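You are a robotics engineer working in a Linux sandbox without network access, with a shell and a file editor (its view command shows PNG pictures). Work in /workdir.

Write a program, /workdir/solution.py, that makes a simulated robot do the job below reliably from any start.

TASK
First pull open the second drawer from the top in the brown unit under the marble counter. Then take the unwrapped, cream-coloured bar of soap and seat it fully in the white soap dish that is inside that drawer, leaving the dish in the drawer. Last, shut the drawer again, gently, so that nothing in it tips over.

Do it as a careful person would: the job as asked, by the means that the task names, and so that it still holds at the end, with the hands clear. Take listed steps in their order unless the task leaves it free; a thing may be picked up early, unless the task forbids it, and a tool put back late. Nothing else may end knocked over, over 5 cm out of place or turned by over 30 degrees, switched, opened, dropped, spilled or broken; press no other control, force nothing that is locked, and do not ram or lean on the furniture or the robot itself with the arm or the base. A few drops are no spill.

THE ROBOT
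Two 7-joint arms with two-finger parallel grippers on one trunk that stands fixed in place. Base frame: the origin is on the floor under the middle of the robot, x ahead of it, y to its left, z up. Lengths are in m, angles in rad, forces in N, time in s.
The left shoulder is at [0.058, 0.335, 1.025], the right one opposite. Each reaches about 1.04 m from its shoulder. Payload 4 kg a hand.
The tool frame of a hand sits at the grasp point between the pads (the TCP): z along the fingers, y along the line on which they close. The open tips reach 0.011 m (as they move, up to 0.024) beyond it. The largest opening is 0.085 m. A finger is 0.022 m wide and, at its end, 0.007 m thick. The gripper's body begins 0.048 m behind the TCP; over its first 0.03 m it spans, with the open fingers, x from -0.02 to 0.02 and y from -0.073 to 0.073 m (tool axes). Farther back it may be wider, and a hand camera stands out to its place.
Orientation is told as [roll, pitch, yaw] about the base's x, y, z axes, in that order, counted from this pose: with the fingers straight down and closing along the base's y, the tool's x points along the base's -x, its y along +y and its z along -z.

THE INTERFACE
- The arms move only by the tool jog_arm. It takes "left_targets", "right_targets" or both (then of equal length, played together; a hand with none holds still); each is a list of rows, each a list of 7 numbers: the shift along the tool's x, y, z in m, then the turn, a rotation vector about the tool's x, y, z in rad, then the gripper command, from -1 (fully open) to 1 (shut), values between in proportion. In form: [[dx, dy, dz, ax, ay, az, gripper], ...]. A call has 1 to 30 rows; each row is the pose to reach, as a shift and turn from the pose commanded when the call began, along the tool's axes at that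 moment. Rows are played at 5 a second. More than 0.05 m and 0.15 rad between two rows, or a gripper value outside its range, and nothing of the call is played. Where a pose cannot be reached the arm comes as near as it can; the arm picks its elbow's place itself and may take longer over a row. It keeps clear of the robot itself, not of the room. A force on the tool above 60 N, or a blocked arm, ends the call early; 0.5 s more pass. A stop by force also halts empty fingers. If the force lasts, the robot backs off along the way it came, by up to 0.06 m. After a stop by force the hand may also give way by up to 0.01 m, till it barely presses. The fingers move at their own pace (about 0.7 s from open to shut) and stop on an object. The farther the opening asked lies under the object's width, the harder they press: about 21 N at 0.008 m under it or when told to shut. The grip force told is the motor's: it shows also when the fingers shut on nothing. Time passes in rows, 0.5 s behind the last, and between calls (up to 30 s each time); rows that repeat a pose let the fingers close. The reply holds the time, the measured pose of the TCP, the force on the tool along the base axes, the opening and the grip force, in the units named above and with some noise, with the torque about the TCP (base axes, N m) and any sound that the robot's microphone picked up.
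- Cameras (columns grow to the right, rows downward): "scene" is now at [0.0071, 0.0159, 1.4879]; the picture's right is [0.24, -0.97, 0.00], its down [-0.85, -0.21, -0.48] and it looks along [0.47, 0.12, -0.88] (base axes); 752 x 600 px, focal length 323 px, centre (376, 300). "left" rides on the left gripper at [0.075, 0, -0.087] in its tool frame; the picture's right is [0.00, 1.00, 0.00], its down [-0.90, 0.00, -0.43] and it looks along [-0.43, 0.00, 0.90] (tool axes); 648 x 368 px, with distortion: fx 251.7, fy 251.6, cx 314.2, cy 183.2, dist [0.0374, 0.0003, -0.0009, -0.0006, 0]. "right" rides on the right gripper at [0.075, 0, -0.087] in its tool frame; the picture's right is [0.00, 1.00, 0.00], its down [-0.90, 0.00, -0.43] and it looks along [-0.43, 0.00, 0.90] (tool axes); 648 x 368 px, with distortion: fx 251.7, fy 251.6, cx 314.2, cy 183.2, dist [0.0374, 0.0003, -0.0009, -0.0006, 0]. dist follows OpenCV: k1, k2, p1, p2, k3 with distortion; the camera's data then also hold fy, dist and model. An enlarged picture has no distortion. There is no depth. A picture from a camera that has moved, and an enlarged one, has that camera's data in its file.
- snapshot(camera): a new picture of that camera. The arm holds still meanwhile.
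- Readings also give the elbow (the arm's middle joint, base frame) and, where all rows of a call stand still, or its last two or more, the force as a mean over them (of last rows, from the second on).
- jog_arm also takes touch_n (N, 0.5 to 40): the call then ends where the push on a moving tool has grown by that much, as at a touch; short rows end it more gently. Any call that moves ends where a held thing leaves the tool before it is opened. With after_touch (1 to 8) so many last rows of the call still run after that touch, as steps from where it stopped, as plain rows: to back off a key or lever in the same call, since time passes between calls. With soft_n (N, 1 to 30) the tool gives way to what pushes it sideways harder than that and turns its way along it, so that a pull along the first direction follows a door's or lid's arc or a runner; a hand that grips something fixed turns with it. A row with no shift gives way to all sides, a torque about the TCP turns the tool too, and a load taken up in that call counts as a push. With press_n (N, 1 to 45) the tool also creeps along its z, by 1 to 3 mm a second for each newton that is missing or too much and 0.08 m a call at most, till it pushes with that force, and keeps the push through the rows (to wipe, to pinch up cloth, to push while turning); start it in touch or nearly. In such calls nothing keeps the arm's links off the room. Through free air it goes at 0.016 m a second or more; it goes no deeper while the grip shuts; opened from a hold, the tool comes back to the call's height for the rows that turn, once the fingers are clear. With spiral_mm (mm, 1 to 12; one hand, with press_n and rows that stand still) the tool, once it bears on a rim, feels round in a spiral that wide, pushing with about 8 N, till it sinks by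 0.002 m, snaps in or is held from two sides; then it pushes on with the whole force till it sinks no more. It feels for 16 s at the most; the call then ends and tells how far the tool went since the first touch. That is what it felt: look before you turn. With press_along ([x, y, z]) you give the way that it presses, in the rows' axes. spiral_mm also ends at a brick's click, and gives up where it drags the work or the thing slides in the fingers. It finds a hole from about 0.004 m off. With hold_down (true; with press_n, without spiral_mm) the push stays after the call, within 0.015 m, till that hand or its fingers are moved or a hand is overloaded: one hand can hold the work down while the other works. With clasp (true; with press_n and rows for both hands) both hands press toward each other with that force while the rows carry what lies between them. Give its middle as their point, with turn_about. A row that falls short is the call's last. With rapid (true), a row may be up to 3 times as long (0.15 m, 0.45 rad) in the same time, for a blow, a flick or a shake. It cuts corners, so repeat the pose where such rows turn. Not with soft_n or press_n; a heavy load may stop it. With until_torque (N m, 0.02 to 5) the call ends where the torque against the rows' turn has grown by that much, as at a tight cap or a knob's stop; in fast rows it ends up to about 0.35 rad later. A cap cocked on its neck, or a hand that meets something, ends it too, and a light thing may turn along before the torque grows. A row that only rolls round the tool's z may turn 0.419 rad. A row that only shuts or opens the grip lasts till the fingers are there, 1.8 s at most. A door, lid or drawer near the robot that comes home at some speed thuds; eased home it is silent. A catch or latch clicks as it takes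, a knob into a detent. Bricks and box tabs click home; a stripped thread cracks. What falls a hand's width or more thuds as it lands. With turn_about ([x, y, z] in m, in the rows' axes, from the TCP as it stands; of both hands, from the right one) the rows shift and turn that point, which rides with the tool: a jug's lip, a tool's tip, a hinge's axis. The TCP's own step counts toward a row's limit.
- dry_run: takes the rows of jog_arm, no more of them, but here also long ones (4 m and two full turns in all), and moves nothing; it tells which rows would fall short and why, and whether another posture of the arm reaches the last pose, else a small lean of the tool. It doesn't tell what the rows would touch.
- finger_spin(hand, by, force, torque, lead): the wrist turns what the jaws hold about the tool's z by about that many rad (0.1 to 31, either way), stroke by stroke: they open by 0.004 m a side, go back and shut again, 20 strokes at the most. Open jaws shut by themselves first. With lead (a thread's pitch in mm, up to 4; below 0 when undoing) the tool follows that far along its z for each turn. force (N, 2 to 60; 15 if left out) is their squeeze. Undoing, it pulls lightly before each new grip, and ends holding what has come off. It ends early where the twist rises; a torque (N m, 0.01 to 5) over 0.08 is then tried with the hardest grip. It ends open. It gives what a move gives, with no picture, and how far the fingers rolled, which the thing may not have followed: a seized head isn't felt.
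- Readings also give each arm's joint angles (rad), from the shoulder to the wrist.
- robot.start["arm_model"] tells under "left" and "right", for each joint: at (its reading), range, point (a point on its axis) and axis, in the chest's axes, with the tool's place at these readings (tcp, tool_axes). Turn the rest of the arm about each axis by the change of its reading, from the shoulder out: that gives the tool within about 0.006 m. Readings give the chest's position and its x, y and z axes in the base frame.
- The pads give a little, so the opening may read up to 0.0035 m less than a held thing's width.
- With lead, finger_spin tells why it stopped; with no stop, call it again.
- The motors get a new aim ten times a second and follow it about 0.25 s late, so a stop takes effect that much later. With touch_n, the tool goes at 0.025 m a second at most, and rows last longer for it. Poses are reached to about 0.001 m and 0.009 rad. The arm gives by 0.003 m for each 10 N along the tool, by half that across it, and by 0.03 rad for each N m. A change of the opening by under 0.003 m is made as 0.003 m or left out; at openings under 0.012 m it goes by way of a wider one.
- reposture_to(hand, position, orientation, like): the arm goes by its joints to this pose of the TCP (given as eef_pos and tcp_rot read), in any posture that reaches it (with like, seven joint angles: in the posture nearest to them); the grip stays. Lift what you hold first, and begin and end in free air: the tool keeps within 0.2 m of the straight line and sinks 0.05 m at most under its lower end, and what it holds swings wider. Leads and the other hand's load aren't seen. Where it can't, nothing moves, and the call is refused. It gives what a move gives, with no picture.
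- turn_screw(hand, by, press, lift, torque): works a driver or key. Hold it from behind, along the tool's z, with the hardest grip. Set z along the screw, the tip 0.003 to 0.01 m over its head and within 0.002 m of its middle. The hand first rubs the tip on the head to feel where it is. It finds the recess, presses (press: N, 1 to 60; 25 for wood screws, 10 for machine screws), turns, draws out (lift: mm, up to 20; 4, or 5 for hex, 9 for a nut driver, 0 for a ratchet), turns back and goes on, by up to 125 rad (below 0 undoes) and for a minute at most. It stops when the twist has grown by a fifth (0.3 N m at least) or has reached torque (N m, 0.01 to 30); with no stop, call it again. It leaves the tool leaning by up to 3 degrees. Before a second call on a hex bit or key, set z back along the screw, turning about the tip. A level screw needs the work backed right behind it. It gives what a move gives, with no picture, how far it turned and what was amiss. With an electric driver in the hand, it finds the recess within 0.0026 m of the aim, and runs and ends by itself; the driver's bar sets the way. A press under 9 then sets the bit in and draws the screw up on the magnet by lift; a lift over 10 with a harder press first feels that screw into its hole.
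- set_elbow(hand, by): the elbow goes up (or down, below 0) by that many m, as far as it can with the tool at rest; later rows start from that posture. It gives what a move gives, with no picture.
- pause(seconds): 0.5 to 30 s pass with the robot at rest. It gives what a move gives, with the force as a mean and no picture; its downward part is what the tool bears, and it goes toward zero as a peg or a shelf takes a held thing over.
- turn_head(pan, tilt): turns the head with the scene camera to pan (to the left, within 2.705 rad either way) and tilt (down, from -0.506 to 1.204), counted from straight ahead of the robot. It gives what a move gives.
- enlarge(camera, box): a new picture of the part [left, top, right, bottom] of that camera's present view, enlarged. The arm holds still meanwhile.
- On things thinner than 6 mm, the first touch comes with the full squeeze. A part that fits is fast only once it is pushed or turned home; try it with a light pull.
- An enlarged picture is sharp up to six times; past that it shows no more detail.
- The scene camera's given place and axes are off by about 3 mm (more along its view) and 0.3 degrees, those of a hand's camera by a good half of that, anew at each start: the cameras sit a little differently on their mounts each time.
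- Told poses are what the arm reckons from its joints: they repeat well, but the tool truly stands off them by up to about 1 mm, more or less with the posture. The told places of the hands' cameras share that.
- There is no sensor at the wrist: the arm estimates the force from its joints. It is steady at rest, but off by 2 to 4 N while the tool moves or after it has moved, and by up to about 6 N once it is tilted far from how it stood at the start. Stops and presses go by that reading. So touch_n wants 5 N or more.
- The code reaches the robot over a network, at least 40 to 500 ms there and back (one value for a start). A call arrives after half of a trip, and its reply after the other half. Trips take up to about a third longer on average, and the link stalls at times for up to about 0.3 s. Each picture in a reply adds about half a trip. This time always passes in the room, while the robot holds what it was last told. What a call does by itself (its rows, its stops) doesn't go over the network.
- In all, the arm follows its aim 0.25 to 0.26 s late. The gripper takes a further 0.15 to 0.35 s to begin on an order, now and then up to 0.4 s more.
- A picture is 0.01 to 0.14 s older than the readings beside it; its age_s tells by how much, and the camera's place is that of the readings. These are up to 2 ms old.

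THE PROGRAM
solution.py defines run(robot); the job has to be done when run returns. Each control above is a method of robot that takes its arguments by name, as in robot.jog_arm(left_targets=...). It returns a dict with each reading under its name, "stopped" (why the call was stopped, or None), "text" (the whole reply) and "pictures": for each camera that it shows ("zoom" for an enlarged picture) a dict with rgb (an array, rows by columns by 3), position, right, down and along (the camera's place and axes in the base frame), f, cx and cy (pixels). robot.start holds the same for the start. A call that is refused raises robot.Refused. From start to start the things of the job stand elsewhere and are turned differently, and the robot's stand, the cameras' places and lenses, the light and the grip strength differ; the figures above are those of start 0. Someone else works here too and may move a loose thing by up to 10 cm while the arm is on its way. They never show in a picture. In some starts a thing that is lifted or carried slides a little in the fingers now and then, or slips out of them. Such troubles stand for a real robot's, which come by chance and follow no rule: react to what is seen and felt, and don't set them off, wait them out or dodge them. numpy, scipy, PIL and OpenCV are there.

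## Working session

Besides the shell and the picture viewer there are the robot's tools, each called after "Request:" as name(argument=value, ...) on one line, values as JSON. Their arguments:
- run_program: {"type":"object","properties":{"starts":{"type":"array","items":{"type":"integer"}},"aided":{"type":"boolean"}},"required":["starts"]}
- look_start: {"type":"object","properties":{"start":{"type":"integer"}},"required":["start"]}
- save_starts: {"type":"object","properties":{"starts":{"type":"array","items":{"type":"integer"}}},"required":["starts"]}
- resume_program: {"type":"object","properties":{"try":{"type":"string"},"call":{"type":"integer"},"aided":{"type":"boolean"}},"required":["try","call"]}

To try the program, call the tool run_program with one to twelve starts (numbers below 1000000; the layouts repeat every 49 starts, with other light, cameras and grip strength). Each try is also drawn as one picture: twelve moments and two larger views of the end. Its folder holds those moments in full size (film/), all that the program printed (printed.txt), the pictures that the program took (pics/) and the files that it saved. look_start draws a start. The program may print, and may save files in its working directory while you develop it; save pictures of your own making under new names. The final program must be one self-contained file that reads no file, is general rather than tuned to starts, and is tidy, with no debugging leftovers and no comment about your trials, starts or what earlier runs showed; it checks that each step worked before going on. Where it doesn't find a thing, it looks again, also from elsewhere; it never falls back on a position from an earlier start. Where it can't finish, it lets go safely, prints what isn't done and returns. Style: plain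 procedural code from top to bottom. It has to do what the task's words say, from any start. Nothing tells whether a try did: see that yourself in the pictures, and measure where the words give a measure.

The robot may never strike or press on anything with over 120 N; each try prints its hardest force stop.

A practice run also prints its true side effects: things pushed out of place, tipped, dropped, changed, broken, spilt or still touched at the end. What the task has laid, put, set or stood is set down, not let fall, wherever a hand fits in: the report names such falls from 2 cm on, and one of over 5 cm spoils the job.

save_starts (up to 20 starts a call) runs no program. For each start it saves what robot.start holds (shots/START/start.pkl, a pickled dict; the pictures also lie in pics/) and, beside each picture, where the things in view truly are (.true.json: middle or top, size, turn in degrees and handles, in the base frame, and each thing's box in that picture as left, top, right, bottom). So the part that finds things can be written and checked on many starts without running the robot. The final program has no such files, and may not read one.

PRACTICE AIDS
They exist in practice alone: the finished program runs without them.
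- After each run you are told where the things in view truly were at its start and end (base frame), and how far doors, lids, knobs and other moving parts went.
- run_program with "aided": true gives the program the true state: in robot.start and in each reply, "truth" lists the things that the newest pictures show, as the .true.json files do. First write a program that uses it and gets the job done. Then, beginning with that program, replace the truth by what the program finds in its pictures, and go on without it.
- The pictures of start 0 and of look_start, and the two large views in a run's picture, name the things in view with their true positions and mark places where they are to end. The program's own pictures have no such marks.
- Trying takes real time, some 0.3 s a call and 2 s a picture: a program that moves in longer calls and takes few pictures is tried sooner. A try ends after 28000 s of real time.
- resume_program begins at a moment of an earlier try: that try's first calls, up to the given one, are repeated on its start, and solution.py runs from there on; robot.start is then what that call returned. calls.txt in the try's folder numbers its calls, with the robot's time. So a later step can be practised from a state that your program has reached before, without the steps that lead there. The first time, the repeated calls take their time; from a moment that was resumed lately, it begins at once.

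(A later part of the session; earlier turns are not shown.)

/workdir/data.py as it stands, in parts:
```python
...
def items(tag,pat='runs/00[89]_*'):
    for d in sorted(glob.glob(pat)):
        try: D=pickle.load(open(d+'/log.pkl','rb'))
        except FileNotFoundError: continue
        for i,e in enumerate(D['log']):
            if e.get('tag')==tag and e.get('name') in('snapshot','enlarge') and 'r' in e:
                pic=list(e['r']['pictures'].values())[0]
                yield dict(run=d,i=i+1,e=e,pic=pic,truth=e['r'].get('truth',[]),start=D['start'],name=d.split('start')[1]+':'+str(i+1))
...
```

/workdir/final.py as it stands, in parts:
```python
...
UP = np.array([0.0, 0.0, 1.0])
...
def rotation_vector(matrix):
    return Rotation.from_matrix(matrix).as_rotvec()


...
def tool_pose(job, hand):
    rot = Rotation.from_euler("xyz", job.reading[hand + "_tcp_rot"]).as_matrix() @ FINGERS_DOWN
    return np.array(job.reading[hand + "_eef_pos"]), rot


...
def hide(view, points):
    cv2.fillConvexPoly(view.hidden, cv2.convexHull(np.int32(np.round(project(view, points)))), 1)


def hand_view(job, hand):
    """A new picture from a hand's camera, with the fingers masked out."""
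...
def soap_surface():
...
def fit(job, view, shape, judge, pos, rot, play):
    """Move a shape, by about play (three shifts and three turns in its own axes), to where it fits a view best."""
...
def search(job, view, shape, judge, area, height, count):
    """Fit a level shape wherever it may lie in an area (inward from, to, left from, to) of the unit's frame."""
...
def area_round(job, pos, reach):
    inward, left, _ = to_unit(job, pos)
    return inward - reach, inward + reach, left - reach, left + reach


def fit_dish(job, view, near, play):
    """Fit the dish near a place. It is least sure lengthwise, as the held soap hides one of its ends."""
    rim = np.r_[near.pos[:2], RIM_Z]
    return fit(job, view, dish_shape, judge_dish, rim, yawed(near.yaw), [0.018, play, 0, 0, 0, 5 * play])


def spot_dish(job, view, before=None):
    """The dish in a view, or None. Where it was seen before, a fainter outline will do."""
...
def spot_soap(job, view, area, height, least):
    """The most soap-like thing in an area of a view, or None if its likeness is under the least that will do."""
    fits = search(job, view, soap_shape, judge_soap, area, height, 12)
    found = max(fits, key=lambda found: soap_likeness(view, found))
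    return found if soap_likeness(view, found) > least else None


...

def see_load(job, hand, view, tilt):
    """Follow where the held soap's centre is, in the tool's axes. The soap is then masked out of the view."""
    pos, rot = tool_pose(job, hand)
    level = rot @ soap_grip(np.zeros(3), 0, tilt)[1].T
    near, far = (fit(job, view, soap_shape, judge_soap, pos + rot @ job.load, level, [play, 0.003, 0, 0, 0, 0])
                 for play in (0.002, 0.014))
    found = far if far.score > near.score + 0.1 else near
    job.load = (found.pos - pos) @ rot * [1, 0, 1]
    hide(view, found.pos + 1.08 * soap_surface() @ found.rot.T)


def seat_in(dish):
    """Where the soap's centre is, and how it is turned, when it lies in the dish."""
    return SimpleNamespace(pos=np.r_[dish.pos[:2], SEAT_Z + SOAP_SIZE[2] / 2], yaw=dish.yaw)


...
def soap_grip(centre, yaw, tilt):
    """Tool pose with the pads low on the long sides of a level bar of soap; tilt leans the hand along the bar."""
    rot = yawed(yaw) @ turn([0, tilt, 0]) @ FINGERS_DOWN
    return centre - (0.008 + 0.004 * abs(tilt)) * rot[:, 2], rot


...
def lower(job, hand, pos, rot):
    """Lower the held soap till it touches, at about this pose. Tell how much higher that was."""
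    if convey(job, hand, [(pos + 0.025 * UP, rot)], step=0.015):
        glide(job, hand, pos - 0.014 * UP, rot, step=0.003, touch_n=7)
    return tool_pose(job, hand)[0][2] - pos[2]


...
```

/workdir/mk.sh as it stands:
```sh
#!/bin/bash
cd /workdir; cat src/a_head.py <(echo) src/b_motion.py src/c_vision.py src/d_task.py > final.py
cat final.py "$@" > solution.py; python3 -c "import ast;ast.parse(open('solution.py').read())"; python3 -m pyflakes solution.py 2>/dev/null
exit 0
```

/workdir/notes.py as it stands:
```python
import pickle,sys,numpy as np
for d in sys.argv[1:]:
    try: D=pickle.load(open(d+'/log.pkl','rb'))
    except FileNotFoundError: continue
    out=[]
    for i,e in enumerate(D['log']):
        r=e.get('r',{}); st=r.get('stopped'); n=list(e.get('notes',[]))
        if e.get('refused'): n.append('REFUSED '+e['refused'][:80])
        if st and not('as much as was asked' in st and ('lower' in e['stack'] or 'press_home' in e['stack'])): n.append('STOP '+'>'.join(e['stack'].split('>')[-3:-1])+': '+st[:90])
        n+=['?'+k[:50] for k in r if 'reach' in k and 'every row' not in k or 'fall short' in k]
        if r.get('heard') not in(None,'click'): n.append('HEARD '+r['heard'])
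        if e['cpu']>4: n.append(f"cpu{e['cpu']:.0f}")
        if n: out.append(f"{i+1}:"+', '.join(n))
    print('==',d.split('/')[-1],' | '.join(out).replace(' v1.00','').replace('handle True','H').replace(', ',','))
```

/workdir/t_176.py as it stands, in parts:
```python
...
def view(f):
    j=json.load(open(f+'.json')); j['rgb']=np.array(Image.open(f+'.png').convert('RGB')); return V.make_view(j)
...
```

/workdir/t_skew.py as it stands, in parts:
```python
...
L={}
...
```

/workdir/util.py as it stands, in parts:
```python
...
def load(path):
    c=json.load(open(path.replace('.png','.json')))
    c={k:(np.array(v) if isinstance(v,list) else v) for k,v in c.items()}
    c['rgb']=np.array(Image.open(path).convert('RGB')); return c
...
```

View /workdir/pics/odd_036.jpg

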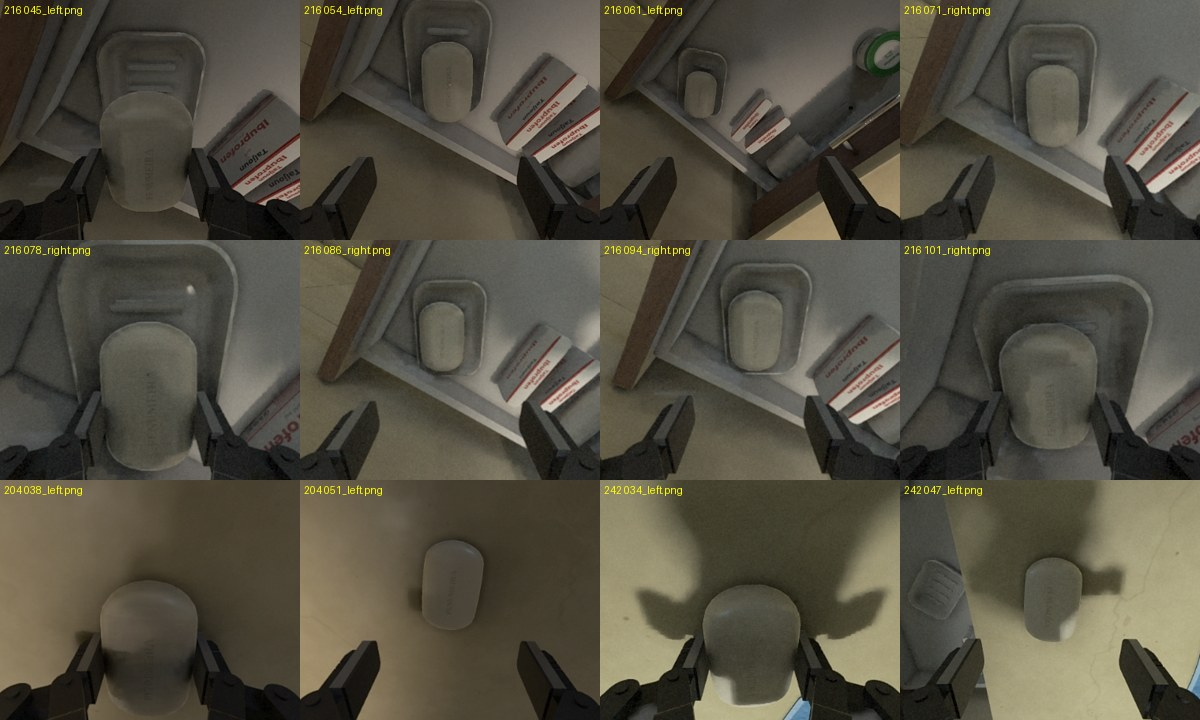

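```bash
cd /workdir && cat > t_216.py <<'E'
from t_skew import *
from PIL import Image
import glob,re
CAM=np.array([[0,1,0],[-np.cos(.4445),0,-np.sin(.4445)],[-np.sin(.4445),0,np.cos(.4445)]]).T
def hand(job,f,gap):
    j=json.load(open(f[:-4]+'.json')); j['rgb']=np.array(Image.open(f).convert('RGB'))
    A=np.column_stack([j['right'],j['down'],j['along']]); U,_,W=np.linalg.svd(A@CAM.T); rot=U@W; pos=np.array(j['position'])-rot@[.075,0,-.087]
    h=re.search('(left|right)',f.split('/')[-1])[1]
    job.reading={**job.reading,h+'_eef_pos':pos,h+'_tcp_rot':V.Rotation.from_matrix(rot@V.FINGERS_DOWN).as_euler('xyz'),h+'_finger_gap':gap}
    job.robot=NS(snapshot=lambda camera:{'pictures':{camera:j}})
    return h,V.hand_view(job,h),pos,rot
def case(run):
    s=int(run.split('start')[1]); job=NS(**vars(L[s%49 if s%49 in L else 0][0])); job.opening=.345
    seq=''.join(dict(jog_arm='j',snapshot='S').get(l.split()[3],'x') for l in open(run+'/calls.txt'))
    H=[f for f in sorted(glob.glob(run+'/pics/*.png')) if re.search(r'_(left|right)\.png',f) and '/000_' not in f]
    p=re.search('SjjjSjjSj{6,7}S',seq).start(); k=seq[:p].count('S')
    h,v,pos,rot=hand(job,H[k+3],.085); dish=V.spot_dish(job,v); soap=V.spot_soap(job,v,V.area_round(job,dish.pos,.04),.555,0.02)
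    return job,H[k:k+4],dish,soap
if __name__=='__main__':
  for run in ('runs/036_start216','runs/032_start158'):
    job,H,dish,soap=case(run)
    h,v,pos,rot=hand(job,H[2],.055); ax=rot[:,0]*[1,1,0]; ax/=np.linalg.norm(ax); tilt=-np.arcsin(rot[2,0])
    tilt=min((t for t in(tilt,-tilt)),key=lambda t:abs((rot@V.soap_grip(np.zeros(3),0,t)[1].T)[2,2]-1))
    print(run,'tilt',np.degrees(tilt).round(),'soap off dish (toward camera side +) mm',((soap.pos-dish.pos)@ax*1000).round())
    for trial in range(3):
        job.load=np.array([0,0,.008]); out=[]
        h,v,pos,rot=hand(job,H[0],.055); V.see_load(job,h,v,tilt); out.append(f'load {job.load[0]*1000:.0f}')
        h,v,pos,rot=hand(job,H[1],.055); V.see_load(job,h,v,tilt); d=V.spot_dish(job,v,dish); out.append(f'load {job.load[0]*1000:.0f} dish {(d.pos-dish.pos)@ax*1000:.0f} s{d.score:.2f} v{d.seen:.2f}')
        h,v,pos,rot=hand(job,H[2],.055); V.see_load(job,h,v,tilt); e=V.fit_dish(job,v,d,.006); out.append(f'load {job.load[0]*1000:.0f} hover {(e.pos-dish.pos)@ax*1000:.0f} s{e.score:.2f} v{e.seen:.2f}')
        print('  ',' | '.join(out))
    print('  profile',[f"{o}:{V.fit(job,v,V.dish_shape,V.judge_dish,dish.pos+ax*o/1000,dish.rot,[.001,.004,0,0,0,.03]).score:.2f}" for o in range(-30,10,3)])
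E
python3 t_216.py
```

```text
runs/036_start216 tilt -10.0 soap off dish (toward camera side +) mm -22.0
   load 2 | load 15 dish 3 s0.64 v0.60 | load 16 hover 2 s0.76 v0.34
   load 2 | load 15 dish 5 s0.63 v0.60 | load 18 hover 2 s0.75 v0.33
   load 1 | load 17 dish 2 s0.63 v0.54 | load 18 hover 2 s0.75 v0.33
  profile ['-30:0.00', '-27:0.09', '-24:0.11', '-21:0.11', '-18:0.16', '-15:0.36', '-12:0.48', '-9:0.45', '-6:0.41', '-3:0.29', '0:0.58', '3:0.77', '6:0.67', '9:0.39']
runs/032_start158 tilt -10.0 soap off dish (toward camera side +) mm -12.0
   load 0 | load 12 dish -1 s0.70 v0.63 | load 15 hover -2 s0.79 v0.34
   load 0 | load 11 dish -1 s0.68 v0.68 | load 11 hover -1 s0.75 v0.39
   load 0 | load 11 dish -1 s0.69 v0.67 | load 14 hover -2 s0.79 v0.36
  profile ['-30:0.00', '-27:0.07', '-24:0.46', '-21:0.17', '-18:0.35', '-15:0.49', '-12:0.48', '-9:0.38', '-6:0.40', '-3:0.79', '0:0.79', '3:0.39', '6:0.31', '9:0.32']
```

```bash
cd /workdir && cat > t_216b.py <<'E'
from t_216 import *
for run in ('runs/036_start216','runs/032_start158','runs/036_start227','runs/036_start201'):
    job,H,dish,soap=case(run); print(run)
    for f in H[:3]:
        h,v,pos,rot=hand(job,f,.055); t=np.arcsin(rot[2,0])
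        tilt=min((t,-t),key=lambda t:abs((rot@V.soap_grip(np.zeros(3),0,t)[1].T)[2,2]-1)); level=rot@V.soap_grip(np.zeros(3),0,tilt)[1].T
        o=[]
        for play in ([.002,.003,0,0,0,0],[.014,.003,0,0,0,0],[.014,.003,.014,0,0,0],[.014,.003,.014,0,0,0],[.012,.003,.012,0,.3,0]):
            r=V.fit(job,v,V.soap_shape,V.judge_soap,pos+rot@[0,0,.008],level,play); l=(r.pos-pos)@rot*1000
            o.append(f'x{l[0]:.0f} z{l[2]:.0f} s{r.score:.2f}'+(f' p{np.degrees(V.rotation_vector(level.T@r.rot)[1]):.0f}' if play[4] else ''))
        print('  ',f.split('/')[-1][:3],' | '.join(o))
E
python3 t_216b.py; python3 - <<'E'
import pickle,glob,re
for run in sorted(glob.glob('/workdir/runs/0[123]*_*')):
    try: D=pickle.load(open(run+'/log.pkl','rb'))
    except Exception: continue
    L=[(eval(m[1]),eval(m[2]),m[3]) for e in D['log'] for n in e.get('notes',[]) for m in [re.match(r'load (\[.*?\]) true (\[.*?\]) tilt(\S+)',n)] if m]
    bad=[l for l in L if abs(l[0][0]-l[1][0])>5 or abs(l[0][2]-l[1][2])>5 or abs(l[1][0])>6]
    if bad: print(run.split('/')[-1],bad[:3])
E
```

```text
runs/036_start216
   037 x1 z8 s0.72 | x1 z8 s0.72 | x-1 z10 s0.72 | x-3 z13 s0.65 | x-4 z14 s0.80 p-5
   042 x2 z8 s0.34 | x15 z5 s0.53 | x3 z22 s0.62 | x2 z23 s0.62 | x3 z22 s0.67 p-4
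   045 x2 z8 s0.35 | x10 z6 s0.51 | x2 z21 s0.71 | x3 z20 s0.70 | x2 z22 s0.75 p-2
runs/032_start158
   051 x0 z8 s0.60 | x-0 z8 s0.61 | x-5 z16 s0.68 | x-5 z16 s0.68 | x-6 z19 s0.77 p-10
   056 x2 z8 s0.36 | x11 z6 s0.44 | x-1 z20 s0.69 | x-1 z20 s0.67 | x-3 z24 s0.78 p-9
   060 x3 z8 s0.37 | x11 z6 s0.53 | x-1 z20 s0.68 | x0 z19 s0.68 | x-2 z24 s0.76 p-7
runs/036_start227
   071 x2 z8 s0.64 | x-1 z8 s0.67 | x-2 z10 s0.65 | x-2 z10 s0.65 | x-2 z14 s0.72 p-11
   076 x1 z8 s0.64 | x-1 z8 s0.65 | x-1 z6 s0.71 | x-1 z6 s0.71 | x-1 z11 s0.80 p-11
   079 x-3 z8 s0.68 | x-2 z8 s0.68 | x-3 z8 s0.68 | x-1 z8 s0.71 | x-3 z6 s0.68 p4
runs/036_start201
   065 x-1 z8 s0.54 | x1 z8 s0.67 | x-1 z10 s0.74 | x-1 z10 s0.74 | x-2 z13 s0.77 p-5
   070 x-1 z8 s0.62 | x1 z8 s0.73 | x-1 z10 s0.71 | x0 z11 s0.75 | x-2 z18 s0.73 p-15
   074 x-1 z8 s0.62 | x0 z8 s0.64 | x1 z10 s0.73 | x0 z10 s0.74 | x-1 z13 s0.79 p-5
016_start26 [([8, 1, 8], [9, 1, 8], '1')]
016_start7 [([-17, 4, 17], [-2, 1, 14], '3')]
017_start17 [([4, 0, 11], [-2, 0, 16], '3'), ([0, 0, 14], [-3, 1, 22], '6')]
017_start20 [([2, 0, 14], [-1, 0, 27], '6'), ([4, 0, 15], [-1, 0, 27], '7')]
017_start3 [([3, 0, 13], [7, 0, 14], '1')]
018_start20 [([2, 0, 9], [1, 1, 15], '6')]
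019_start29 [([-2, 0, 8], [-1, 0, 18], '6'), ([-1, 0, 8], [-1, -1, 18], '7'), ([12, 0, 8], [-1, 0, 22], '6')]
019_start31 [([-4, 0, 8], [2, 0, 10], '9')]
019_start35 [([1, 0, 8], [2, -1, 18], '18')]
020_start25 [([17, 0, 6], [21, 0, -6], '159'), ([1, 0, 8], [15, 0, -3], '160'), ([11, 0, 8], [15, -1, -2], '160')]
020_start33 [([0, 0, 9], [1, -1, 18], '6')]
023_start58 [([5, 0, 12], [1, -1, 18], '5')]
030_start96 [([5, 0, 7], [-3, 0, 12], '2'), ([3, 0, 8], [-3, 0, 13], '2')]
```

```bash
cd /workdir && python3 - <<'E'
p='src/c_vision.py'; s=open(p).read()
old=s[s.index('def see_load'):s.index('def seat_in')]
new='''def see_load(job, hand, view, tilt):
    """Follow where the held soap's centre is, in the tool's axes. The soap is then masked out of the view.

    It is taken to have stayed in place, unless it clearly fits better when slid lengthwise or downward.
    """
    pos, rot = tool_pose(job, hand)
    level = rot @ soap_grip(np.zeros(3), 0, tilt)[1].T
    stayed, *slid = (fit(job, view, soap_shape, judge_soap, pos + rot @ job.load - down * UP, level,
                         [along, 0.003, down, 0, 0, 0]) for along, down in ((0.002, 0), (0.014, 0), (0.002, 0.008)))
    found = max(stayed, *slid, key=lambda found: found.score + 0.1 * (found is stayed))
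    job.load = (found.pos - pos) @ rot * [1, 0, 1]
    hide(view, found.pos + 1.08 * soap_surface() @ found.rot.T)


'''
open(p,'w').write(s.replace(old,new))
E
./mk.sh; cat > t_load3.py <<'E'
import pickle,glob,re,numpy as np,importlib.util
from types import SimpleNamespace as NS
from multiprocessing import Pool
from data import thing
def mod(f):
    sp=importlib.util.spec_from_file_location(f[:-3],f); m=importlib.util.module_from_spec(sp); sp.loader.exec_module(m); return m
M={'old':mod('final_034.py'),'new':mod('final.py')}
def one(run):
    try: D=pickle.load(open(run+'/log.pkl','rb'))
    except Exception: return []
    out=[]; jobs={k:NS(rng=np.random.default_rng(0),load=None) for k in M}
    for i,e in enumerate(D['log']):
        n=[m for n in e.get('notes',[]) for m in [re.match(r'load (\[.*?\]) true (\[.*?\]) tilt(\S+)',n)] if m]
        if not n or e['name']!='snapshot' or float(n[0][3])>40: continue
        h=e['kw']['camera']; true=np.array(eval(n[0][2]))/1000; row=[run[5:],i+1,e['tag']]
        for k,V in M.items():
            job=jobs[k]; job.reading=e['state']; job.robot=NS(snapshot=lambda camera:e['r']); pos,rot=V.tool_pose(job,h); t=np.arcsin(rot[2,0])
            tilt=min((t,-t),key=lambda t:abs((rot@V.soap_grip(np.zeros(3),0,t)[1].T)[2,2]-1))
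            if e['tag']=='take_hold' or job.load is None: job.load=np.array([0,0,.008+.004*abs(tilt)]) if int(run[5:8])>=25 else np.array(eval(n[0][1]))/1000
            V.see_load(job,h,V.hand_view(job,h),tilt); err=rot@(job.load-true)*1000; ax=rot[:,0]*[1,1,0]/np.linalg.norm(rot[:2,0])
            row.append((round(err@ax),round(err[2])))
        out.append(row+[(true*1000).round().astype(int).tolist()])
    return out
if __name__=='__main__':
    with Pool(2) as P: R=sum(P.map(one,sorted(glob.glob('runs/01[6-9]_*')+glob.glob('runs/02*_*')+glob.glob('runs/03[015]_*')),1),[])
    for k,name in((3,'old'),(4,'new')):
        E=np.abs([r[k] for r in R]); print(name,len(R),'along: mean %.1f p95 %.0f max %d'%(E[:,0].mean(),np.percentile(E[:,0],95),E[:,0].max()),' height: mean %.1f p95 %.0f max %d'%(E[:,1].mean(),np.percentile(E[:,1],95),E[:,1].max()))
    for r in R:
        if max(abs(r[3][0]),abs(r[4][0]))>6 or abs(r[4][1])>7: print(*r)
E
time timeout 560 python3 t_load3.py; sed -i 's/for trial in range(3)/for trial in range(2)/; /profile/d' t_216.py; python3 t_216.py
```

```text
old 391 along: mean 1.8 p95 5 max 13  height: mean 1.4 p95 5 max 14
new 391 along: mean 1.6 p95 4 max 9  height: mean 1.6 p95 5 max 11
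016_start26 49 put_in_dish (7, 8) (0, 2) [-1, -1, 17]
017_start17 44 pick_up (8, 1) (8, 1) [-2, 0, 16]
019_start29 122 put_in_dish (13, 14) (0, 3) [-1, 0, 22]
019_start29 143 pick_up (6, 4) (-9, -5) [-1, 0, 14]
019_start29 147 put_in_dish (7, 5) (2, -3) [-2, 0, 16]
020_start35 54 take_hold (-4, -4) (-5, -11) [2, 0, 14]
030_start96 65 take_hold (11, 1) (5, -1) [-3, 0, 12]
030_start96 69 put_in_dish (9, 2) (6, 0) [-3, 0, 13]
runs/036_start216 tilt -10.0 soap off dish (toward camera side +) mm -22.0
   load 2 | load 2 dish 3 s0.59 v0.77 | load 1 hover 2 s0.66 v0.50
   load 2 | load 3 dish 4 s0.60 v0.77 | load 1 hover 2 s0.66 v0.51
runs/032_start158 tilt -10.0 soap off dish (toward camera side +) mm -12.0
   load 0 | load 1 dish -1 s0.60 v0.84 | load 2 hover -2 s0.74 v0.49
   load 0 | load 1 dish -1 s0.62 v0.82 | load 0 hover -2 s0.75 v0.49
real	0m33.627s
user	0m56.505s
sys	0m9.266s
```

```bash
cd /workdir && sed -i 's/glide(job, hand, pos - 0.014 \* UP, rot, step=0.003, touch_n=7)/glide(job, hand, pos - 0.02 * UP, rot, step=0.003, touch_n=7)/' src/d_task.py && ./mk.sh src/z_dev.py && awk 'length>120' final.py | wc -l && diff final_034.py final.py | grep -c '^>'
```

```text
0
8
```

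Request:
run_program(starts=[216,158], aided=true)

```text
start 216: the program ran to its end; ended at 113 s after 58 calls; force stops 0; side effects: none; picture: runs/037_start216/film.png
truly, at the start (base frame, m): second vanity drawer middle [0.87, 0.4, 0.538], slid to 0.0 (shut 0.0, open 0.575); bar of soap middle [0.735, 0.217, 0.763], turned 159.0 degrees
truly, at the end (base frame, m): second vanity drawer middle [0.87, 0.4, 0.538], slid to 0.0 (shut 0.0, open 0.575); bar of soap middle [0.903, 0.143, 0.555], turned 172.0 degrees; soap dish top [0.903, 0.147, 0.54], turned -11.0 degrees; lid middle [0.655, 0.425, 0.578], turned -45.0 degrees; body butter jar middle [0.655, 0.425, 0.555], turned -45.0 degrees; soap dish middle [0.903, 0.147, 0.542], turned -11.0 degrees; top vanity drawer middle [0.87, 0.4, 0.653], slid to 0.0 (shut 0.0, open 0.575); medicine box middle [0.966, 0.241, 0.561], turned -40.0 degrees; lid middle [0.853, 0.467, 0.578], turned -45.0 degrees; medicine box middle [0.998, 0.273, 0.561], turned -48.0 degrees; third vanity drawer middle [0.87, 0.4, 0.423], slid to 0.0 (shut 0.0, open 0.575); clay mask jar middle [0.853, 0.467, 0.555], turned -45.0 degrees
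truly, parts that move: second vanity drawer slides from 0 (shut) to 575 (open) mm: 0 at the start, 0 to 345.5 on the way, 0 at the end; top vanity drawer slides from 0 (shut) to 575 (open) mm: 0 at the start, 0 to 0 on the way, 0 at the end; third vanity drawer slides from 0 (shut) to 575 (open) mm: 0 at the start, 0 to 0 on the way, 0 at the end; bottom vanity drawer slides from 0 (shut) to 575 (open) mm: 0 at the start, 0 to 0 on the way, 0 at the end; socket switch turns from -7 (shut) to 7 (open) degrees: -7 at the start, -7 to -7 on the way, -7 at the end

start 158: the program ran to its end; ended at 164 s after 87 calls; force stops 0; side effects: none; picture: runs/037_start158/film.png
truly, at the start (base frame, m): second vanity drawer middle [0.941, 0.187, 0.538], slid to 0.0 (shut 0.0, open 0.575); bar of soap middle [0.836, 0.203, 0.763], turned 153.0 degrees
truly, at the end (base frame, m): second vanity drawer middle [0.941, 0.187, 0.538], slid to 0.0 (shut 0.0, open 0.575); bar of soap middle [0.812, 0.082, 0.555], turned 101.0 degrees; soap dish middle [0.811, 0.081, 0.542], turned 102.0 degrees; lid middle [0.725, 0.212, 0.578], turned -45.0 degrees; body butter jar middle [0.725, 0.212, 0.555], turned -45.0 degrees; medicine box middle [1.037, 0.029, 0.561], turned -40.0 degrees; top vanity drawer middle [0.941, 0.187, 0.653], slid to 0.0 (shut 0.0, open 0.575); medicine box middle [1.068, 0.061, 0.561], turned -48.0 degrees; lid middle [0.923, 0.255, 0.578], turned -45.0 degrees; third vanity drawer middle [0.941, 0.187, 0.423], slid to 0.0 (shut 0.0, open 0.575); clay mask jar middle [0.923, 0.255, 0.555], turned -45.0 degrees
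truly, parts that move: second vanity drawer slides from 0 (shut) to 575 (open) mm: 0 at the start, 0 to 345.1 on the way, 0 at the end; top vanity drawer slides from 0 (shut) to 575 (open) mm: 0 at the start, 0 to 0 on the way, 0 at the end; third vanity drawer slides from 0 (shut) to 575 (open) mm: 0 at the start, 0 to 0 on the way, 0 at the end; bottom vanity drawer slides from 0 (shut) to 575 (open) mm: 0 at the start, 0 to 0 on the way, 0 at the end; socket switch turns from -7 (shut) to 7 (open) degrees: -7 at the start, -7 to -7 on the way, -7 at the end
```

```bash
cd /workdir && python3 notes.py runs/037_* | grep -oE "== [0-9a-z_]+|[0-9]+:(load[^|]*|lower[^|]*|STOP.{0,90})|seated [A-Za-z]+" | tr '\n' ' ' | cut -c1-1600; echo; ./mk.sh && cmp final.py solution.py && cp solution.py final_038.py && grep -cE "truth|pickle|open\(|_note|FAULT|aided" solution.py; diff final_034.py solution.py
```

```text
== 037_start158 27:load [-1,0,13] true [-2,2,11] tilt6  29:STOP convey>glide: stopped in row 4 (left hand): the held thing left the tool; the commanded p 42:load [-1,0,12] true [-2,1,11] tilt5  44:STOP convey>glide: stopped in row 6 (left hand): the held thing left the tool; the commanded p 57:load [-1,0,11] true [-1,2,10] tilt5  61:load [0,0,19] true [-1,0,15] tilt6,dish s0.58 e[0,-1] -1d  64:load [-1,0,19] true [0,1,15] tilt6,hover s0.75 v0.52 e[-1,-2] -1d  67:lower -4.3  seated True == 037_start216 28:load [1,0,8] true [-3,0,10] tilt1  32:load [1,0,14] true [0,-1,14] tilt6,dish s0.56 e[4,3] 3d  35:load [1,0,14] true [-1,0,15] tilt6,hover s0.66 v0.51 e[2,2] 4d  38:lower 3.5  seated True 

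0
776c776,779
<     """Follow where the held soap's centre is, in the tool's axes. The soap is then masked out of the view."""
---
>     """Follow where the held soap's centre is, in the tool's axes. The soap is then masked out of the view.
> 
>     It is taken to have stayed in place, unless it clearly fits better when slid lengthwise or downward.
>     """
779,781c782,784
<     near, far = (fit(job, view, soap_shape, judge_soap, pos + rot @ job.load, level, [play, 0.003, 0, 0, 0, 0])
<                  for play in (0.002, 0.014))
<     found = far if far.score > near.score + 0.1 else near
---
>     stayed, *slid = (fit(job, view, soap_shape, judge_soap, pos + rot @ job.load - down * UP, level,
>                          [along, 0.003, down, 0, 0, 0]) for along, down in ((0.002, 0), (0.014, 0), (0.002, 0.008)))
>     found = max(stayed, *slid, key=lambda found: found.score + 0.1 * (found is stayed))
1041c1044
<         glide(job, hand, pos - 0.014 * UP, rot, step=0.003, touch_n=7)
---
>         glide(job, hand, pos - 0.02 * UP, rot, step=0.003, touch_n=7)
```

Request:
run_program(starts=[260,263,266,270,271,275,278,280,281,284,286,290])

```text
start 260: the program ran to its end; ended at 238 s after 116 calls; force stops 0; side effects: none; picture: runs/038_start260/film.png
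truly, at the start (base frame, m): second vanity drawer middle [0.948, -0.183, 0.538], slid to 0.0 (shut 0.0, open 0.575); bar of soap middle [0.764, 0.139, 0.763], turned 93.0 degrees
truly, at the end (base frame, m): second vanity drawer middle [0.948, -0.183, 0.538], slid to 0.0 (shut 0.0, open 0.575); bar of soap middle [0.84, -0.181, 0.555], turned 15.0 degrees; soap dish middle [0.839, -0.183, 0.542], turned 15.0 degrees; lid middle [0.813, -0.013, 0.578], turned -90.0 degrees; top vanity drawer middle [0.948, -0.183, 0.653], slid to 0.0 (shut 0.0, open 0.575); medicine box middle [0.903, -0.363, 0.561], turned -85.0 degrees; lid middle [0.983, -0.123, 0.578], turned -90.0 degrees; medicine box middle [0.948, -0.363, 0.561], turned -93.0 degrees; third vanity drawer middle [0.948, -0.183, 0.423], slid to 0.0 (shut 0.0, open 0.575); clay mask jar middle [0.983, -0.123, 0.555], turned -90.0 degrees
truly, parts that move: second vanity drawer slides from 0 (shut) to 575 (open) mm: 0 at the start, 0 to 343.5 on the way, 0 at the end; top vanity drawer slides from 0 (shut) to 575 (open) mm: 0 at the start, 0 to 0 on the way, 0 at the end; third vanity drawer slides from 0 (shut) to 575 (open) mm: 0 at the start, 0 to 0 on the way, 0 at the end; bottom vanity drawer slides from 0 (shut) to 575 (open) mm: 0 at the start, 0 to 0 on the way, 0 at the end

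start 263: the program ran to its end; ended at 197 s after 89 calls; force stops 0; side effects: none; picture: runs/038_start263/film.png
truly, at the start (base frame, m): second vanity drawer middle [0.799, 0.329, 0.538], slid to 0.0 (shut 0.0, open 0.575); bar of soap middle [0.684, 0.269, 0.763], turned -90.0 degrees; top vanity drawer middle [0.799, 0.329, 0.653], slid to 0.0 (shut 0.0, open 0.575)
truly, at the end (base frame, m): second vanity drawer middle [0.799, 0.329, 0.538], slid to 0.0 (shut 0.0, open 0.575); bar of soap middle [0.79, 0.136, 0.555], turned -75.0 degrees; soap dish middle [0.79, 0.136, 0.542], turned -76.0 degrees; lid middle [0.584, 0.354, 0.578], turned -45.0 degrees; body butter jar middle [0.584, 0.354, 0.555], turned -45.0 degrees; top vanity drawer middle [0.799, 0.329, 0.653], slid to 0.0 (shut 0.0, open 0.575); medicine box middle [0.895, 0.17, 0.561], turned -40.0 degrees; lid middle [0.782, 0.396, 0.578], turned -45.0 degrees; third vanity drawer middle [0.799, 0.329, 0.423], slid to 0.0 (shut 0.0, open 0.575); clay mask jar middle [0.782, 0.396, 0.555], turned -45.0 degrees; medicine box middle [0.927, 0.202, 0.561], turned -48.0 degrees
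truly, parts that move: second vanity drawer slides from 0 (shut) to 575 (open) mm: 0 at the start, 0 to 333.8 on the way, 0 at the end; top vanity drawer slides from 0 (shut) to 575 (open) mm: 0 at the start, 0 to 0 on the way, 0 at the end; third vanity drawer slides from 0 (shut) to 575 (open) mm: 0 at the start, 0 to 0 on the way, 0 at the end; bottom vanity drawer slides from 0 (shut) to 575 (open) mm: 0 at the start, 0 to 0 on the way, 0 at the end

start 266: the program ran to its end; ended at 124 s after 59 calls; force stops 0; side effects: none; picture: runs/038_start266/film.png
truly, at the start (base frame, m): second vanity drawer middle [0.941, 0.328, 0.538], slid to 0.0 (shut 0.0, open 0.575); bar of soap middle [0.739, 0.357, 0.763], turned -177.0 degrees
truly, at the end (base frame, m): second vanity drawer middle [0.941, 0.328, 0.538], slid to 0.0 (shut 0.0, open 0.575); bar of soap middle [0.865, 0.235, 0.555], turned 109.0 degrees; soap dish middle [0.864, 0.233, 0.542], turned -71.0 degrees; lid middle [0.725, 0.354, 0.578], turned -45.0 degrees; body butter jar middle [0.725, 0.354, 0.555], turned -45.0 degrees; medicine box middle [1.037, 0.17, 0.561], turned -40.0 degrees; top vanity drawer middle [0.941, 0.328, 0.653], slid to 0.0 (shut 0.0, open 0.575); medicine box middle [1.068, 0.202, 0.561], turned -48.0 degrees; lid middle [0.923, 0.396, 0.578], turned -45.0 degrees; third vanity drawer middle [0.941, 0.328, 0.423], slid to 0.0 (shut 0.0, open 0.575); clay mask jar middle [0.923, 0.396, 0.555], turned -45.0 degrees
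truly, parts that move: second vanity drawer slides from 0 (shut) to 575 (open) mm: 0 at the start, 0 to 343.9 on the way, 0 at the end; top vanity drawer slides from 0 (shut) to 575 (open) mm: 0 at the start, 0 to 0 on the way, 0 at the end; third vanity drawer slides from 0 (shut) to 575 (open) mm: 0 at the start, 0 to 0 on the way, 0 at the end; bottom vanity drawer slides from 0 (shut) to 575 (open) mm: 0 at the start, 0 to 0 on the way, 0 at the end

start 270: the program ran to its end; ended at 173 s after 96 calls; force stops 0; side effects: none; picture: runs/038_start270/film.png
truly, at the start (base frame, m): second vanity drawer middle [0.948, -0.483, 0.538], slid to 0.0 (shut 0.0, open 0.575); bar of soap middle [0.788, -0.291, 0.763], turned 141.0 degrees
truly, at the end (base frame, m): second vanity drawer middle [0.948, -0.483, 0.538], slid to 0.0 (shut 0.0, open 0.575); bar of soap middle [0.792, -0.44, 0.555], turned 67.0 degrees; soap dish middle [0.793, -0.438, 0.542], turned 68.0 degrees; lid middle [0.813, -0.313, 0.578], turned -90.0 degrees; body butter jar middle [0.813, -0.313, 0.555], turned -90.0 degrees; top vanity drawer middle [0.948, -0.483, 0.653], slid to 0.0 (shut 0.0, open 0.575); lid middle [0.983, -0.423, 0.578], turned -90.0 degrees; third vanity drawer middle [0.948, -0.483, 0.423], slid to 0.0 (shut 0.0, open 0.575); clay mask jar middle [0.983, -0.423, 0.555], turned -90.0 degrees
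truly, parts that move: second vanity drawer slides from 0 (shut) to 575 (open) mm: 0 at the start, 0 to 346.4 on the way, 0 at the end; top vanity drawer slides from 0 (shut) to 575 (open) mm: 0 at the start, 0 to 0 on the way, 0 at the end; third vanity drawer slides from 0 (shut) to 575 (open) mm: 0 at the start, 0 to 0 on the way, 0 at the end; bottom vanity drawer slides from 0 (shut) to 575 (open) mm: 0 at the start, 0 to 0 on the way, 0 at the end

start 271: the program ran to its end; ended at 173 s after 84 calls; force stops 0; side effects: none; picture: runs/038_start271/film.png
truly, at the start (base frame, m): second vanity drawer middle [0.87, 0.258, 0.538], slid to 0.0 (shut 0.0, open 0.575); bar of soap middle [0.856, 0.15, 0.763], turned 46.0 degrees
truly, at the end (base frame, m): second vanity drawer middle [0.87, 0.258, 0.538], slid to 0.0 (shut 0.0, open 0.575); bar of soap middle [0.766, 0.214, 0.555], turned -45.0 degrees; soap dish middle [0.767, 0.214, 0.542], turned -44.0 degrees; lid middle [0.655, 0.283, 0.578], turned -45.0 degrees; body butter jar middle [0.655, 0.283, 0.555], turned -45.0 degrees; top vanity drawer middle [0.87, 0.258, 0.653], slid to 0.0 (shut 0.0, open 0.575); medicine box middle [0.966, 0.099, 0.561], turned -40.0 degrees; lid middle [0.853, 0.326, 0.578], turned -45.0 degrees; medicine box middle [0.998, 0.131, 0.561], turned -48.0 degrees; third vanity drawer middle [0.87, 0.258, 0.423], slid to 0.0 (shut 0.0, open 0.575); clay mask jar middle [0.853, 0.326, 0.555], turned -45.0 degrees
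truly, parts that move: second vanity drawer slides from 0 (shut) to 575 (open) mm: 0 at the start, 0 to 340.5 on the way, 0 at the end; top vanity drawer slides from 0 (shut) to 575 (open) mm: 0 at the start, 0 to 0 on the way, 0 at the end; third vanity drawer slides from 0 (shut) to 575 (open) mm: 0 at the start, 0 to 0 on the way, 0 at the end; bottom vanity drawer slides from 0 (shut) to 575 (open) mm: 0 at the start, 0 to 0 on the way, 0 at the end

start 275: the program ran to its end; ended at 173 s after 91 calls; force stops 0; side effects: none; picture: runs/038_start275/film.png
truly, at the start (base frame, m): second vanity drawer middle [0.799, 0.329, 0.538], slid to 0.0 (shut 0.0, open 0.575); bar of soap middle [0.542, 0.336, 0.763], turned 21.0 degrees; top vanity drawer middle [0.799, 0.329, 0.653], slid to 0.0 (shut 0.0, open 0.575)
truly, at the end (base frame, m): second vanity drawer middle [0.799, 0.329, 0.538], slid to 0.0 (shut 0.0, open 0.575); bar of soap middle [0.785, 0.145, 0.555], turned 50.0 degrees; soap dish middle [0.786, 0.144, 0.542], turned -132.0 degrees; lid middle [0.584, 0.354, 0.578], turned -45.0 degrees; body butter jar middle [0.584, 0.354, 0.555], turned -45.0 degrees; top vanity drawer middle [0.799, 0.329, 0.653], slid to 0.0 (shut 0.0, open 0.575); medicine box middle [0.895, 0.17, 0.561], turned -40.0 degrees; lid middle [0.782, 0.396, 0.578], turned -45.0 degrees; clay mask jar middle [0.782, 0.396, 0.555], turned -45.0 degrees; third vanity drawer middle [0.799, 0.329, 0.423], slid to 0.0 (shut 0.0, open 0.575); medicine box middle [0.927, 0.202, 0.561], turned -48.0 degrees
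truly, parts that move: second vanity drawer slides from 0 (shut) to 575 (open) mm: 0 at the start, 0 to 337.7 on the way, 0 at the end; top vanity drawer slides from 0 (shut) to 575 (open) mm: 0 at the start, 0 to 0 on the way, 0 at the end; third vanity drawer slides from 0 (shut) to 575 (open) mm: 0 at the start, 0 to 0 on the way, 0 at the end; bottom vanity drawer slides from 0 (shut) to 575 (open) mm: 0 at the start, 0 to 0 on the way, 0 at the end

start 278: the program ran to its end; ended at 202 s after 93 calls; force stops 0; side effects: none; picture: runs/038_start278/film.png
truly, at the start (base frame, m): second vanity drawer middle [0.976, 0.223, 0.538], slid to 0.0 (shut 0.0, open 0.575); bar of soap middle [0.72, 0.286, 0.763], turned 20.0 degrees
truly, at the end (base frame, m): second vanity drawer middle [0.976, 0.223, 0.538], slid to 0.0 (shut 0.0, open 0.575); bar of soap middle [0.899, 0.083, 0.555], turned 90.0 degrees; soap dish middle [0.901, 0.081, 0.542], turned -86.0 degrees; lid middle [0.761, 0.248, 0.578], turned -45.0 degrees; body butter jar middle [0.761, 0.248, 0.555], turned -45.0 degrees; medicine box middle [1.072, 0.064, 0.561], turned -40.0 degrees; top vanity drawer middle [0.976, 0.223, 0.653], slid to 0.0 (shut 0.0, open 0.575); medicine box middle [1.104, 0.096, 0.561], turned -48.0 degrees; lid middle [0.959, 0.29, 0.578], turned -45.0 degrees; third vanity drawer middle [0.976, 0.223, 0.423], slid to 0.0 (shut 0.0, open 0.575); clay mask jar middle [0.959, 0.29, 0.555], turned -45.0 degrees; soap pump bottle middle [1.11, 0.658, 0.816], turned -30.0 degrees
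truly, parts that move: second vanity drawer slides from 0 (shut) to 575 (open) mm: 0 at the start, 0 to 343.7 on the way, 0 at the end; top vanity drawer slides from 0 (shut) to 575 (open) mm: 0 at the start, 0 to 0 on the way, 0 at the end; third vanity drawer slides from 0 (shut) to 575 (open) mm: 0 at the start, 0 to 0 on the way, 0 at the end; bottom vanity drawer slides from 0 (shut) to 575 (open) mm: 0 at the start, 0 to 0 on the way, 0 at the end; soap pump bottle pump slides from 0 (shut) to 13 (open) mm: -0 at the start, -0 to -0 on the way, -0 at the end

start 280: the program ran to its end; ended at 120 s after 57 calls; force stops 0; side effects: none; picture: runs/038_start280/film.png
truly, at the start (base frame, m): second vanity drawer middle [0.87, 0.4, 0.538], slid to 0.0 (shut 0.0, open 0.575); bar of soap middle [0.503, 0.476, 0.763], turned -125.0 degrees
truly, at the end (base frame, m): second vanity drawer middle [0.87, 0.4, 0.538], slid to 0.0 (shut 0.0, open 0.575); bar of soap middle [0.751, 0.388, 0.555], turned -136.0 degrees; lid middle [0.655, 0.425, 0.578], turned -45.0 degrees; body butter jar middle [0.655, 0.425, 0.555], turned -45.0 degrees; soap dish middle [0.75, 0.39, 0.542], turned -136.0 degrees; top vanity drawer middle [0.87, 0.4, 0.653], slid to 0.0 (shut 0.0, open 0.575); medicine box middle [0.966, 0.241, 0.561], turned -40.0 degrees; lid middle [0.853, 0.467, 0.578], turned -45.0 degrees; clay mask jar middle [0.853, 0.467, 0.555], turned -45.0 degrees; third vanity drawer middle [0.87, 0.4, 0.423], slid to 0.0 (shut 0.0, open 0.575); medicine box middle [0.998, 0.273, 0.561], turned -48.0 degrees
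truly, parts that move: second vanity drawer slides from 0 (shut) to 575 (open) mm: 0 at the start, 0 to 339.4 on the way, 0 at the end; top vanity drawer slides from 0 (shut) to 575 (open) mm: 0 at the start, 0 to 0 on the way, 0 at the end; third vanity drawer slides from 0 (shut) to 575 (open) mm: 0 at the start, 0 to 0 on the way, 0 at the end; bottom vanity drawer slides from 0 (shut) to 575 (open) mm: 0 at the start, 0 to 0 on the way, 0 at the end

start 281: the program ran to its end; ended at 125 s after 62 calls; force stops 0; side effects: none; picture: runs/038_start281/film.png
truly, at the start (base frame, m): second vanity drawer middle [0.941, 0.187, 0.538], slid to 0.0 (shut 0.0, open 0.575); bar of soap middle [0.689, 0.335, 0.763], turned 42.0 degrees
truly, at the end (base frame, m): second vanity drawer middle [0.941, 0.187, 0.538], slid to 0.0 (shut 0.0, open 0.575); bar of soap middle [0.805, 0.099, 0.555], turned 43.0 degrees; soap dish middle [0.803, 0.095, 0.542], turned 43.0 degrees; lid middle [0.725, 0.212, 0.578], turned -45.0 degrees; body butter jar middle [0.725, 0.212, 0.555], turned -45.0 degrees; top vanity drawer middle [0.941, 0.187, 0.653], slid to 0.0 (shut 0.0, open 0.575); medicine box middle [1.037, 0.029, 0.561], turned -40.0 degrees; lid middle [0.923, 0.255, 0.578], turned -45.0 degrees; clay mask jar middle [0.923, 0.255, 0.555], turned -45.0 degrees; third vanity drawer middle [0.941, 0.187, 0.423], slid to 0.0 (shut 0.0, open 0.575); medicine box middle [1.068, 0.061, 0.561], turned -48.0 degrees
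truly, parts that move: second vanity drawer slides from 0 (shut) to 575 (open) mm: 0 at the start, 0 to 344.9 on the way, 0 at the end; top vanity drawer slides from 0 (shut) to 575 (open) mm: 0 at the start, 0 to 0 on the way, 0 at the end; third vanity drawer slides from 0 (shut) to 575 (open) mm: 0 at the start, 0 to 0 on the way, 0 at the end; bottom vanity drawer slides from 0 (shut) to 575 (open) mm: 0 at the start, 0 to 0 on the way, 0 at the end

start 284: the program ran to its end; ended at 167 s after 81 calls; force stops 0; side effects: none; picture: runs/038_start284/film.png
truly, at the start (base frame, m): second vanity drawer middle [0.941, 0.187, 0.538], slid to 0.0 (shut 0.0, open 0.575); bar of soap middle [0.559, 0.248, 0.763], turned 2.0 degrees
truly, at the end (base frame, m): second vanity drawer middle [0.941, 0.187, 0.538], slid to 0.0 (shut 0.0, open 0.575); bar of soap middle [0.863, 0.087, 0.555], turned 21.0 degrees; soap dish middle [0.863, 0.086, 0.542], turned 21.0 degrees; lid middle [0.725, 0.212, 0.578], turned -45.0 degrees; body butter jar middle [0.725, 0.212, 0.555], turned -45.0 degrees; top vanity drawer middle [0.941, 0.187, 0.653], slid to 0.0 (shut 0.0, open 0.575); blue cloth middle [1.126, 0.16, 0.749], its own corners [[1.125, -0.047, 0.749], [1.325, 0.15, 0.749], [1.131, 0.356, 0.749], [0.93, 0.159, 0.749]], 100% lying open; medicine box middle [1.037, 0.029, 0.561], turned -40.0 degrees; lid middle [0.923, 0.255, 0.578], turned -45.0 degrees; clay mask jar middle [0.923, 0.255, 0.555], turned -45.0 degrees; third vanity drawer middle [0.941, 0.187, 0.423], slid to 0.0 (shut 0.0, open 0.575); medicine box middle [1.068, 0.061, 0.561], turned -48.0 degrees
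truly, parts that move: second vanity drawer slides from 0 (shut) to 575 (open) mm: 0 at the start, 0 to 345.5 on the way, 0 at the end; top vanity drawer slides from 0 (shut) to 575 (open) mm: 0 at the start, 0 to 0 on the way, 0 at the end; third vanity drawer slides from 0 (shut) to 575 (open) mm: 0 at the start, 0 to 0 on the way, 0 at the end; bottom vanity drawer slides from 0 (shut) to 575 (open) mm: 0 at the start, 0 to 0 on the way, 0 at the end

start 286: the program ran to its end; ended at 198 s after 91 calls; force stops 0; side effects: none; picture: runs/038_start286/film.png
truly, at the start (base frame, m): second vanity drawer middle [1.011, 0.187, 0.538], slid to 0.0 (shut 0.0, open 0.575); bar of soap middle [0.72, 0.377, 0.763], turned 46.0 degrees
truly, at the end (base frame, m): second vanity drawer middle [1.011, 0.187, 0.538], slid to 0.0 (shut 0.0, open 0.575); bar of soap middle [0.926, 0.127, 0.555], turned 47.0 degrees; soap dish middle [0.926, 0.129, 0.542], turned 48.0 degrees; lid middle [0.796, 0.212, 0.578], turned -45.0 degrees; body butter jar middle [0.796, 0.212, 0.555], turned -45.0 degrees; top vanity drawer middle [1.011, 0.187, 0.653], slid to 0.0 (shut 0.0, open 0.575); medicine box middle [1.107, 0.029, 0.561], turned -40.0 degrees; lid middle [0.994, 0.255, 0.578], turned -45.0 degrees; clay mask jar middle [0.994, 0.255, 0.555], turned -45.0 degrees; third vanity drawer middle [1.011, 0.187, 0.423], slid to 0.0 (shut 0.0, open 0.575); medicine box middle [1.139, 0.061, 0.561], turned -48.0 degrees
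truly, parts that move: second vanity drawer slides from 0 (shut) to 575 (open) mm: 0 at the start, 0 to 343.7 on the way, 0 at the end; top vanity drawer slides from 0 (shut) to 575 (open) mm: 0 at the start, 0 to 0 on the way, 0 at the end; third vanity drawer slides from 0 (shut) to 575 (open) mm: 0 at the start, 0 to 0 on the way, 0 at the end; bottom vanity drawer slides from 0 (shut) to 575 (open) mm: 0 at the start, 0 to 0 on the way, 0 at the end

start 290: the program ran to its end; ended at 178 s after 91 calls; force stops 0; side effects: none; picture: runs/038_start290/film.png
truly, at the start (base frame, m): second vanity drawer middle [0.799, 0.47, 0.538], slid to 0.0 (shut 0.0, open 0.575); bar of soap middle [0.679, 0.447, 0.763], turned 5.0 degrees; top vanity drawer middle [0.799, 0.47, 0.653], slid to 0.0 (shut 0.0, open 0.575)
truly, at the end (base frame, m): second vanity drawer middle [0.799, 0.47, 0.538], slid to 0.0 (shut 0.0, open 0.575); bar of soap middle [0.851, 0.234, 0.555], turned -38.0 degrees; lid middle [0.584, 0.495, 0.578], turned -45.0 degrees; soap dish middle [0.851, 0.233, 0.542], turned -38.0 degrees; top vanity drawer middle [0.799, 0.47, 0.653], slid to 0.0 (shut 0.0, open 0.575); medicine box middle [0.895, 0.311, 0.561], turned -40.0 degrees; lid middle [0.782, 0.538, 0.578], turned -45.0 degrees; clay mask jar middle [0.782, 0.538, 0.555], turned -45.0 degrees; medicine box middle [0.927, 0.343, 0.561], turned -48.0 degrees; third vanity drawer middle [0.799, 0.47, 0.423], slid to 0.0 (shut 0.0, open 0.575)
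truly, parts that move: second vanity drawer slides from 0 (shut) to 575 (open) mm: 0 at the start, 0 to 343.5 on the way, 0 at the end; top vanity drawer slides from 0 (shut) to 575 (open) mm: 0 at the start, 0 to 0 on the way, 0 at the end; third vanity drawer slides from 0 (shut) to 575 (open) mm: 0 at the start, 0 to 0 on the way, 0 at the end; bottom vanity drawer slides from 0 (shut) to 575 (open) mm: 0 at the start, 0 to 0 on the way, 0 at the end; socket switch turns from -7 (shut) to 7 (open) degrees: -7 at the start, -7 to -7 on the way, -7 at the end; spray bottle trigger turns from 0 (shut) to 20 (open) degrees: -0 at the start, -0 to -0 on the way, -0 at the end
```

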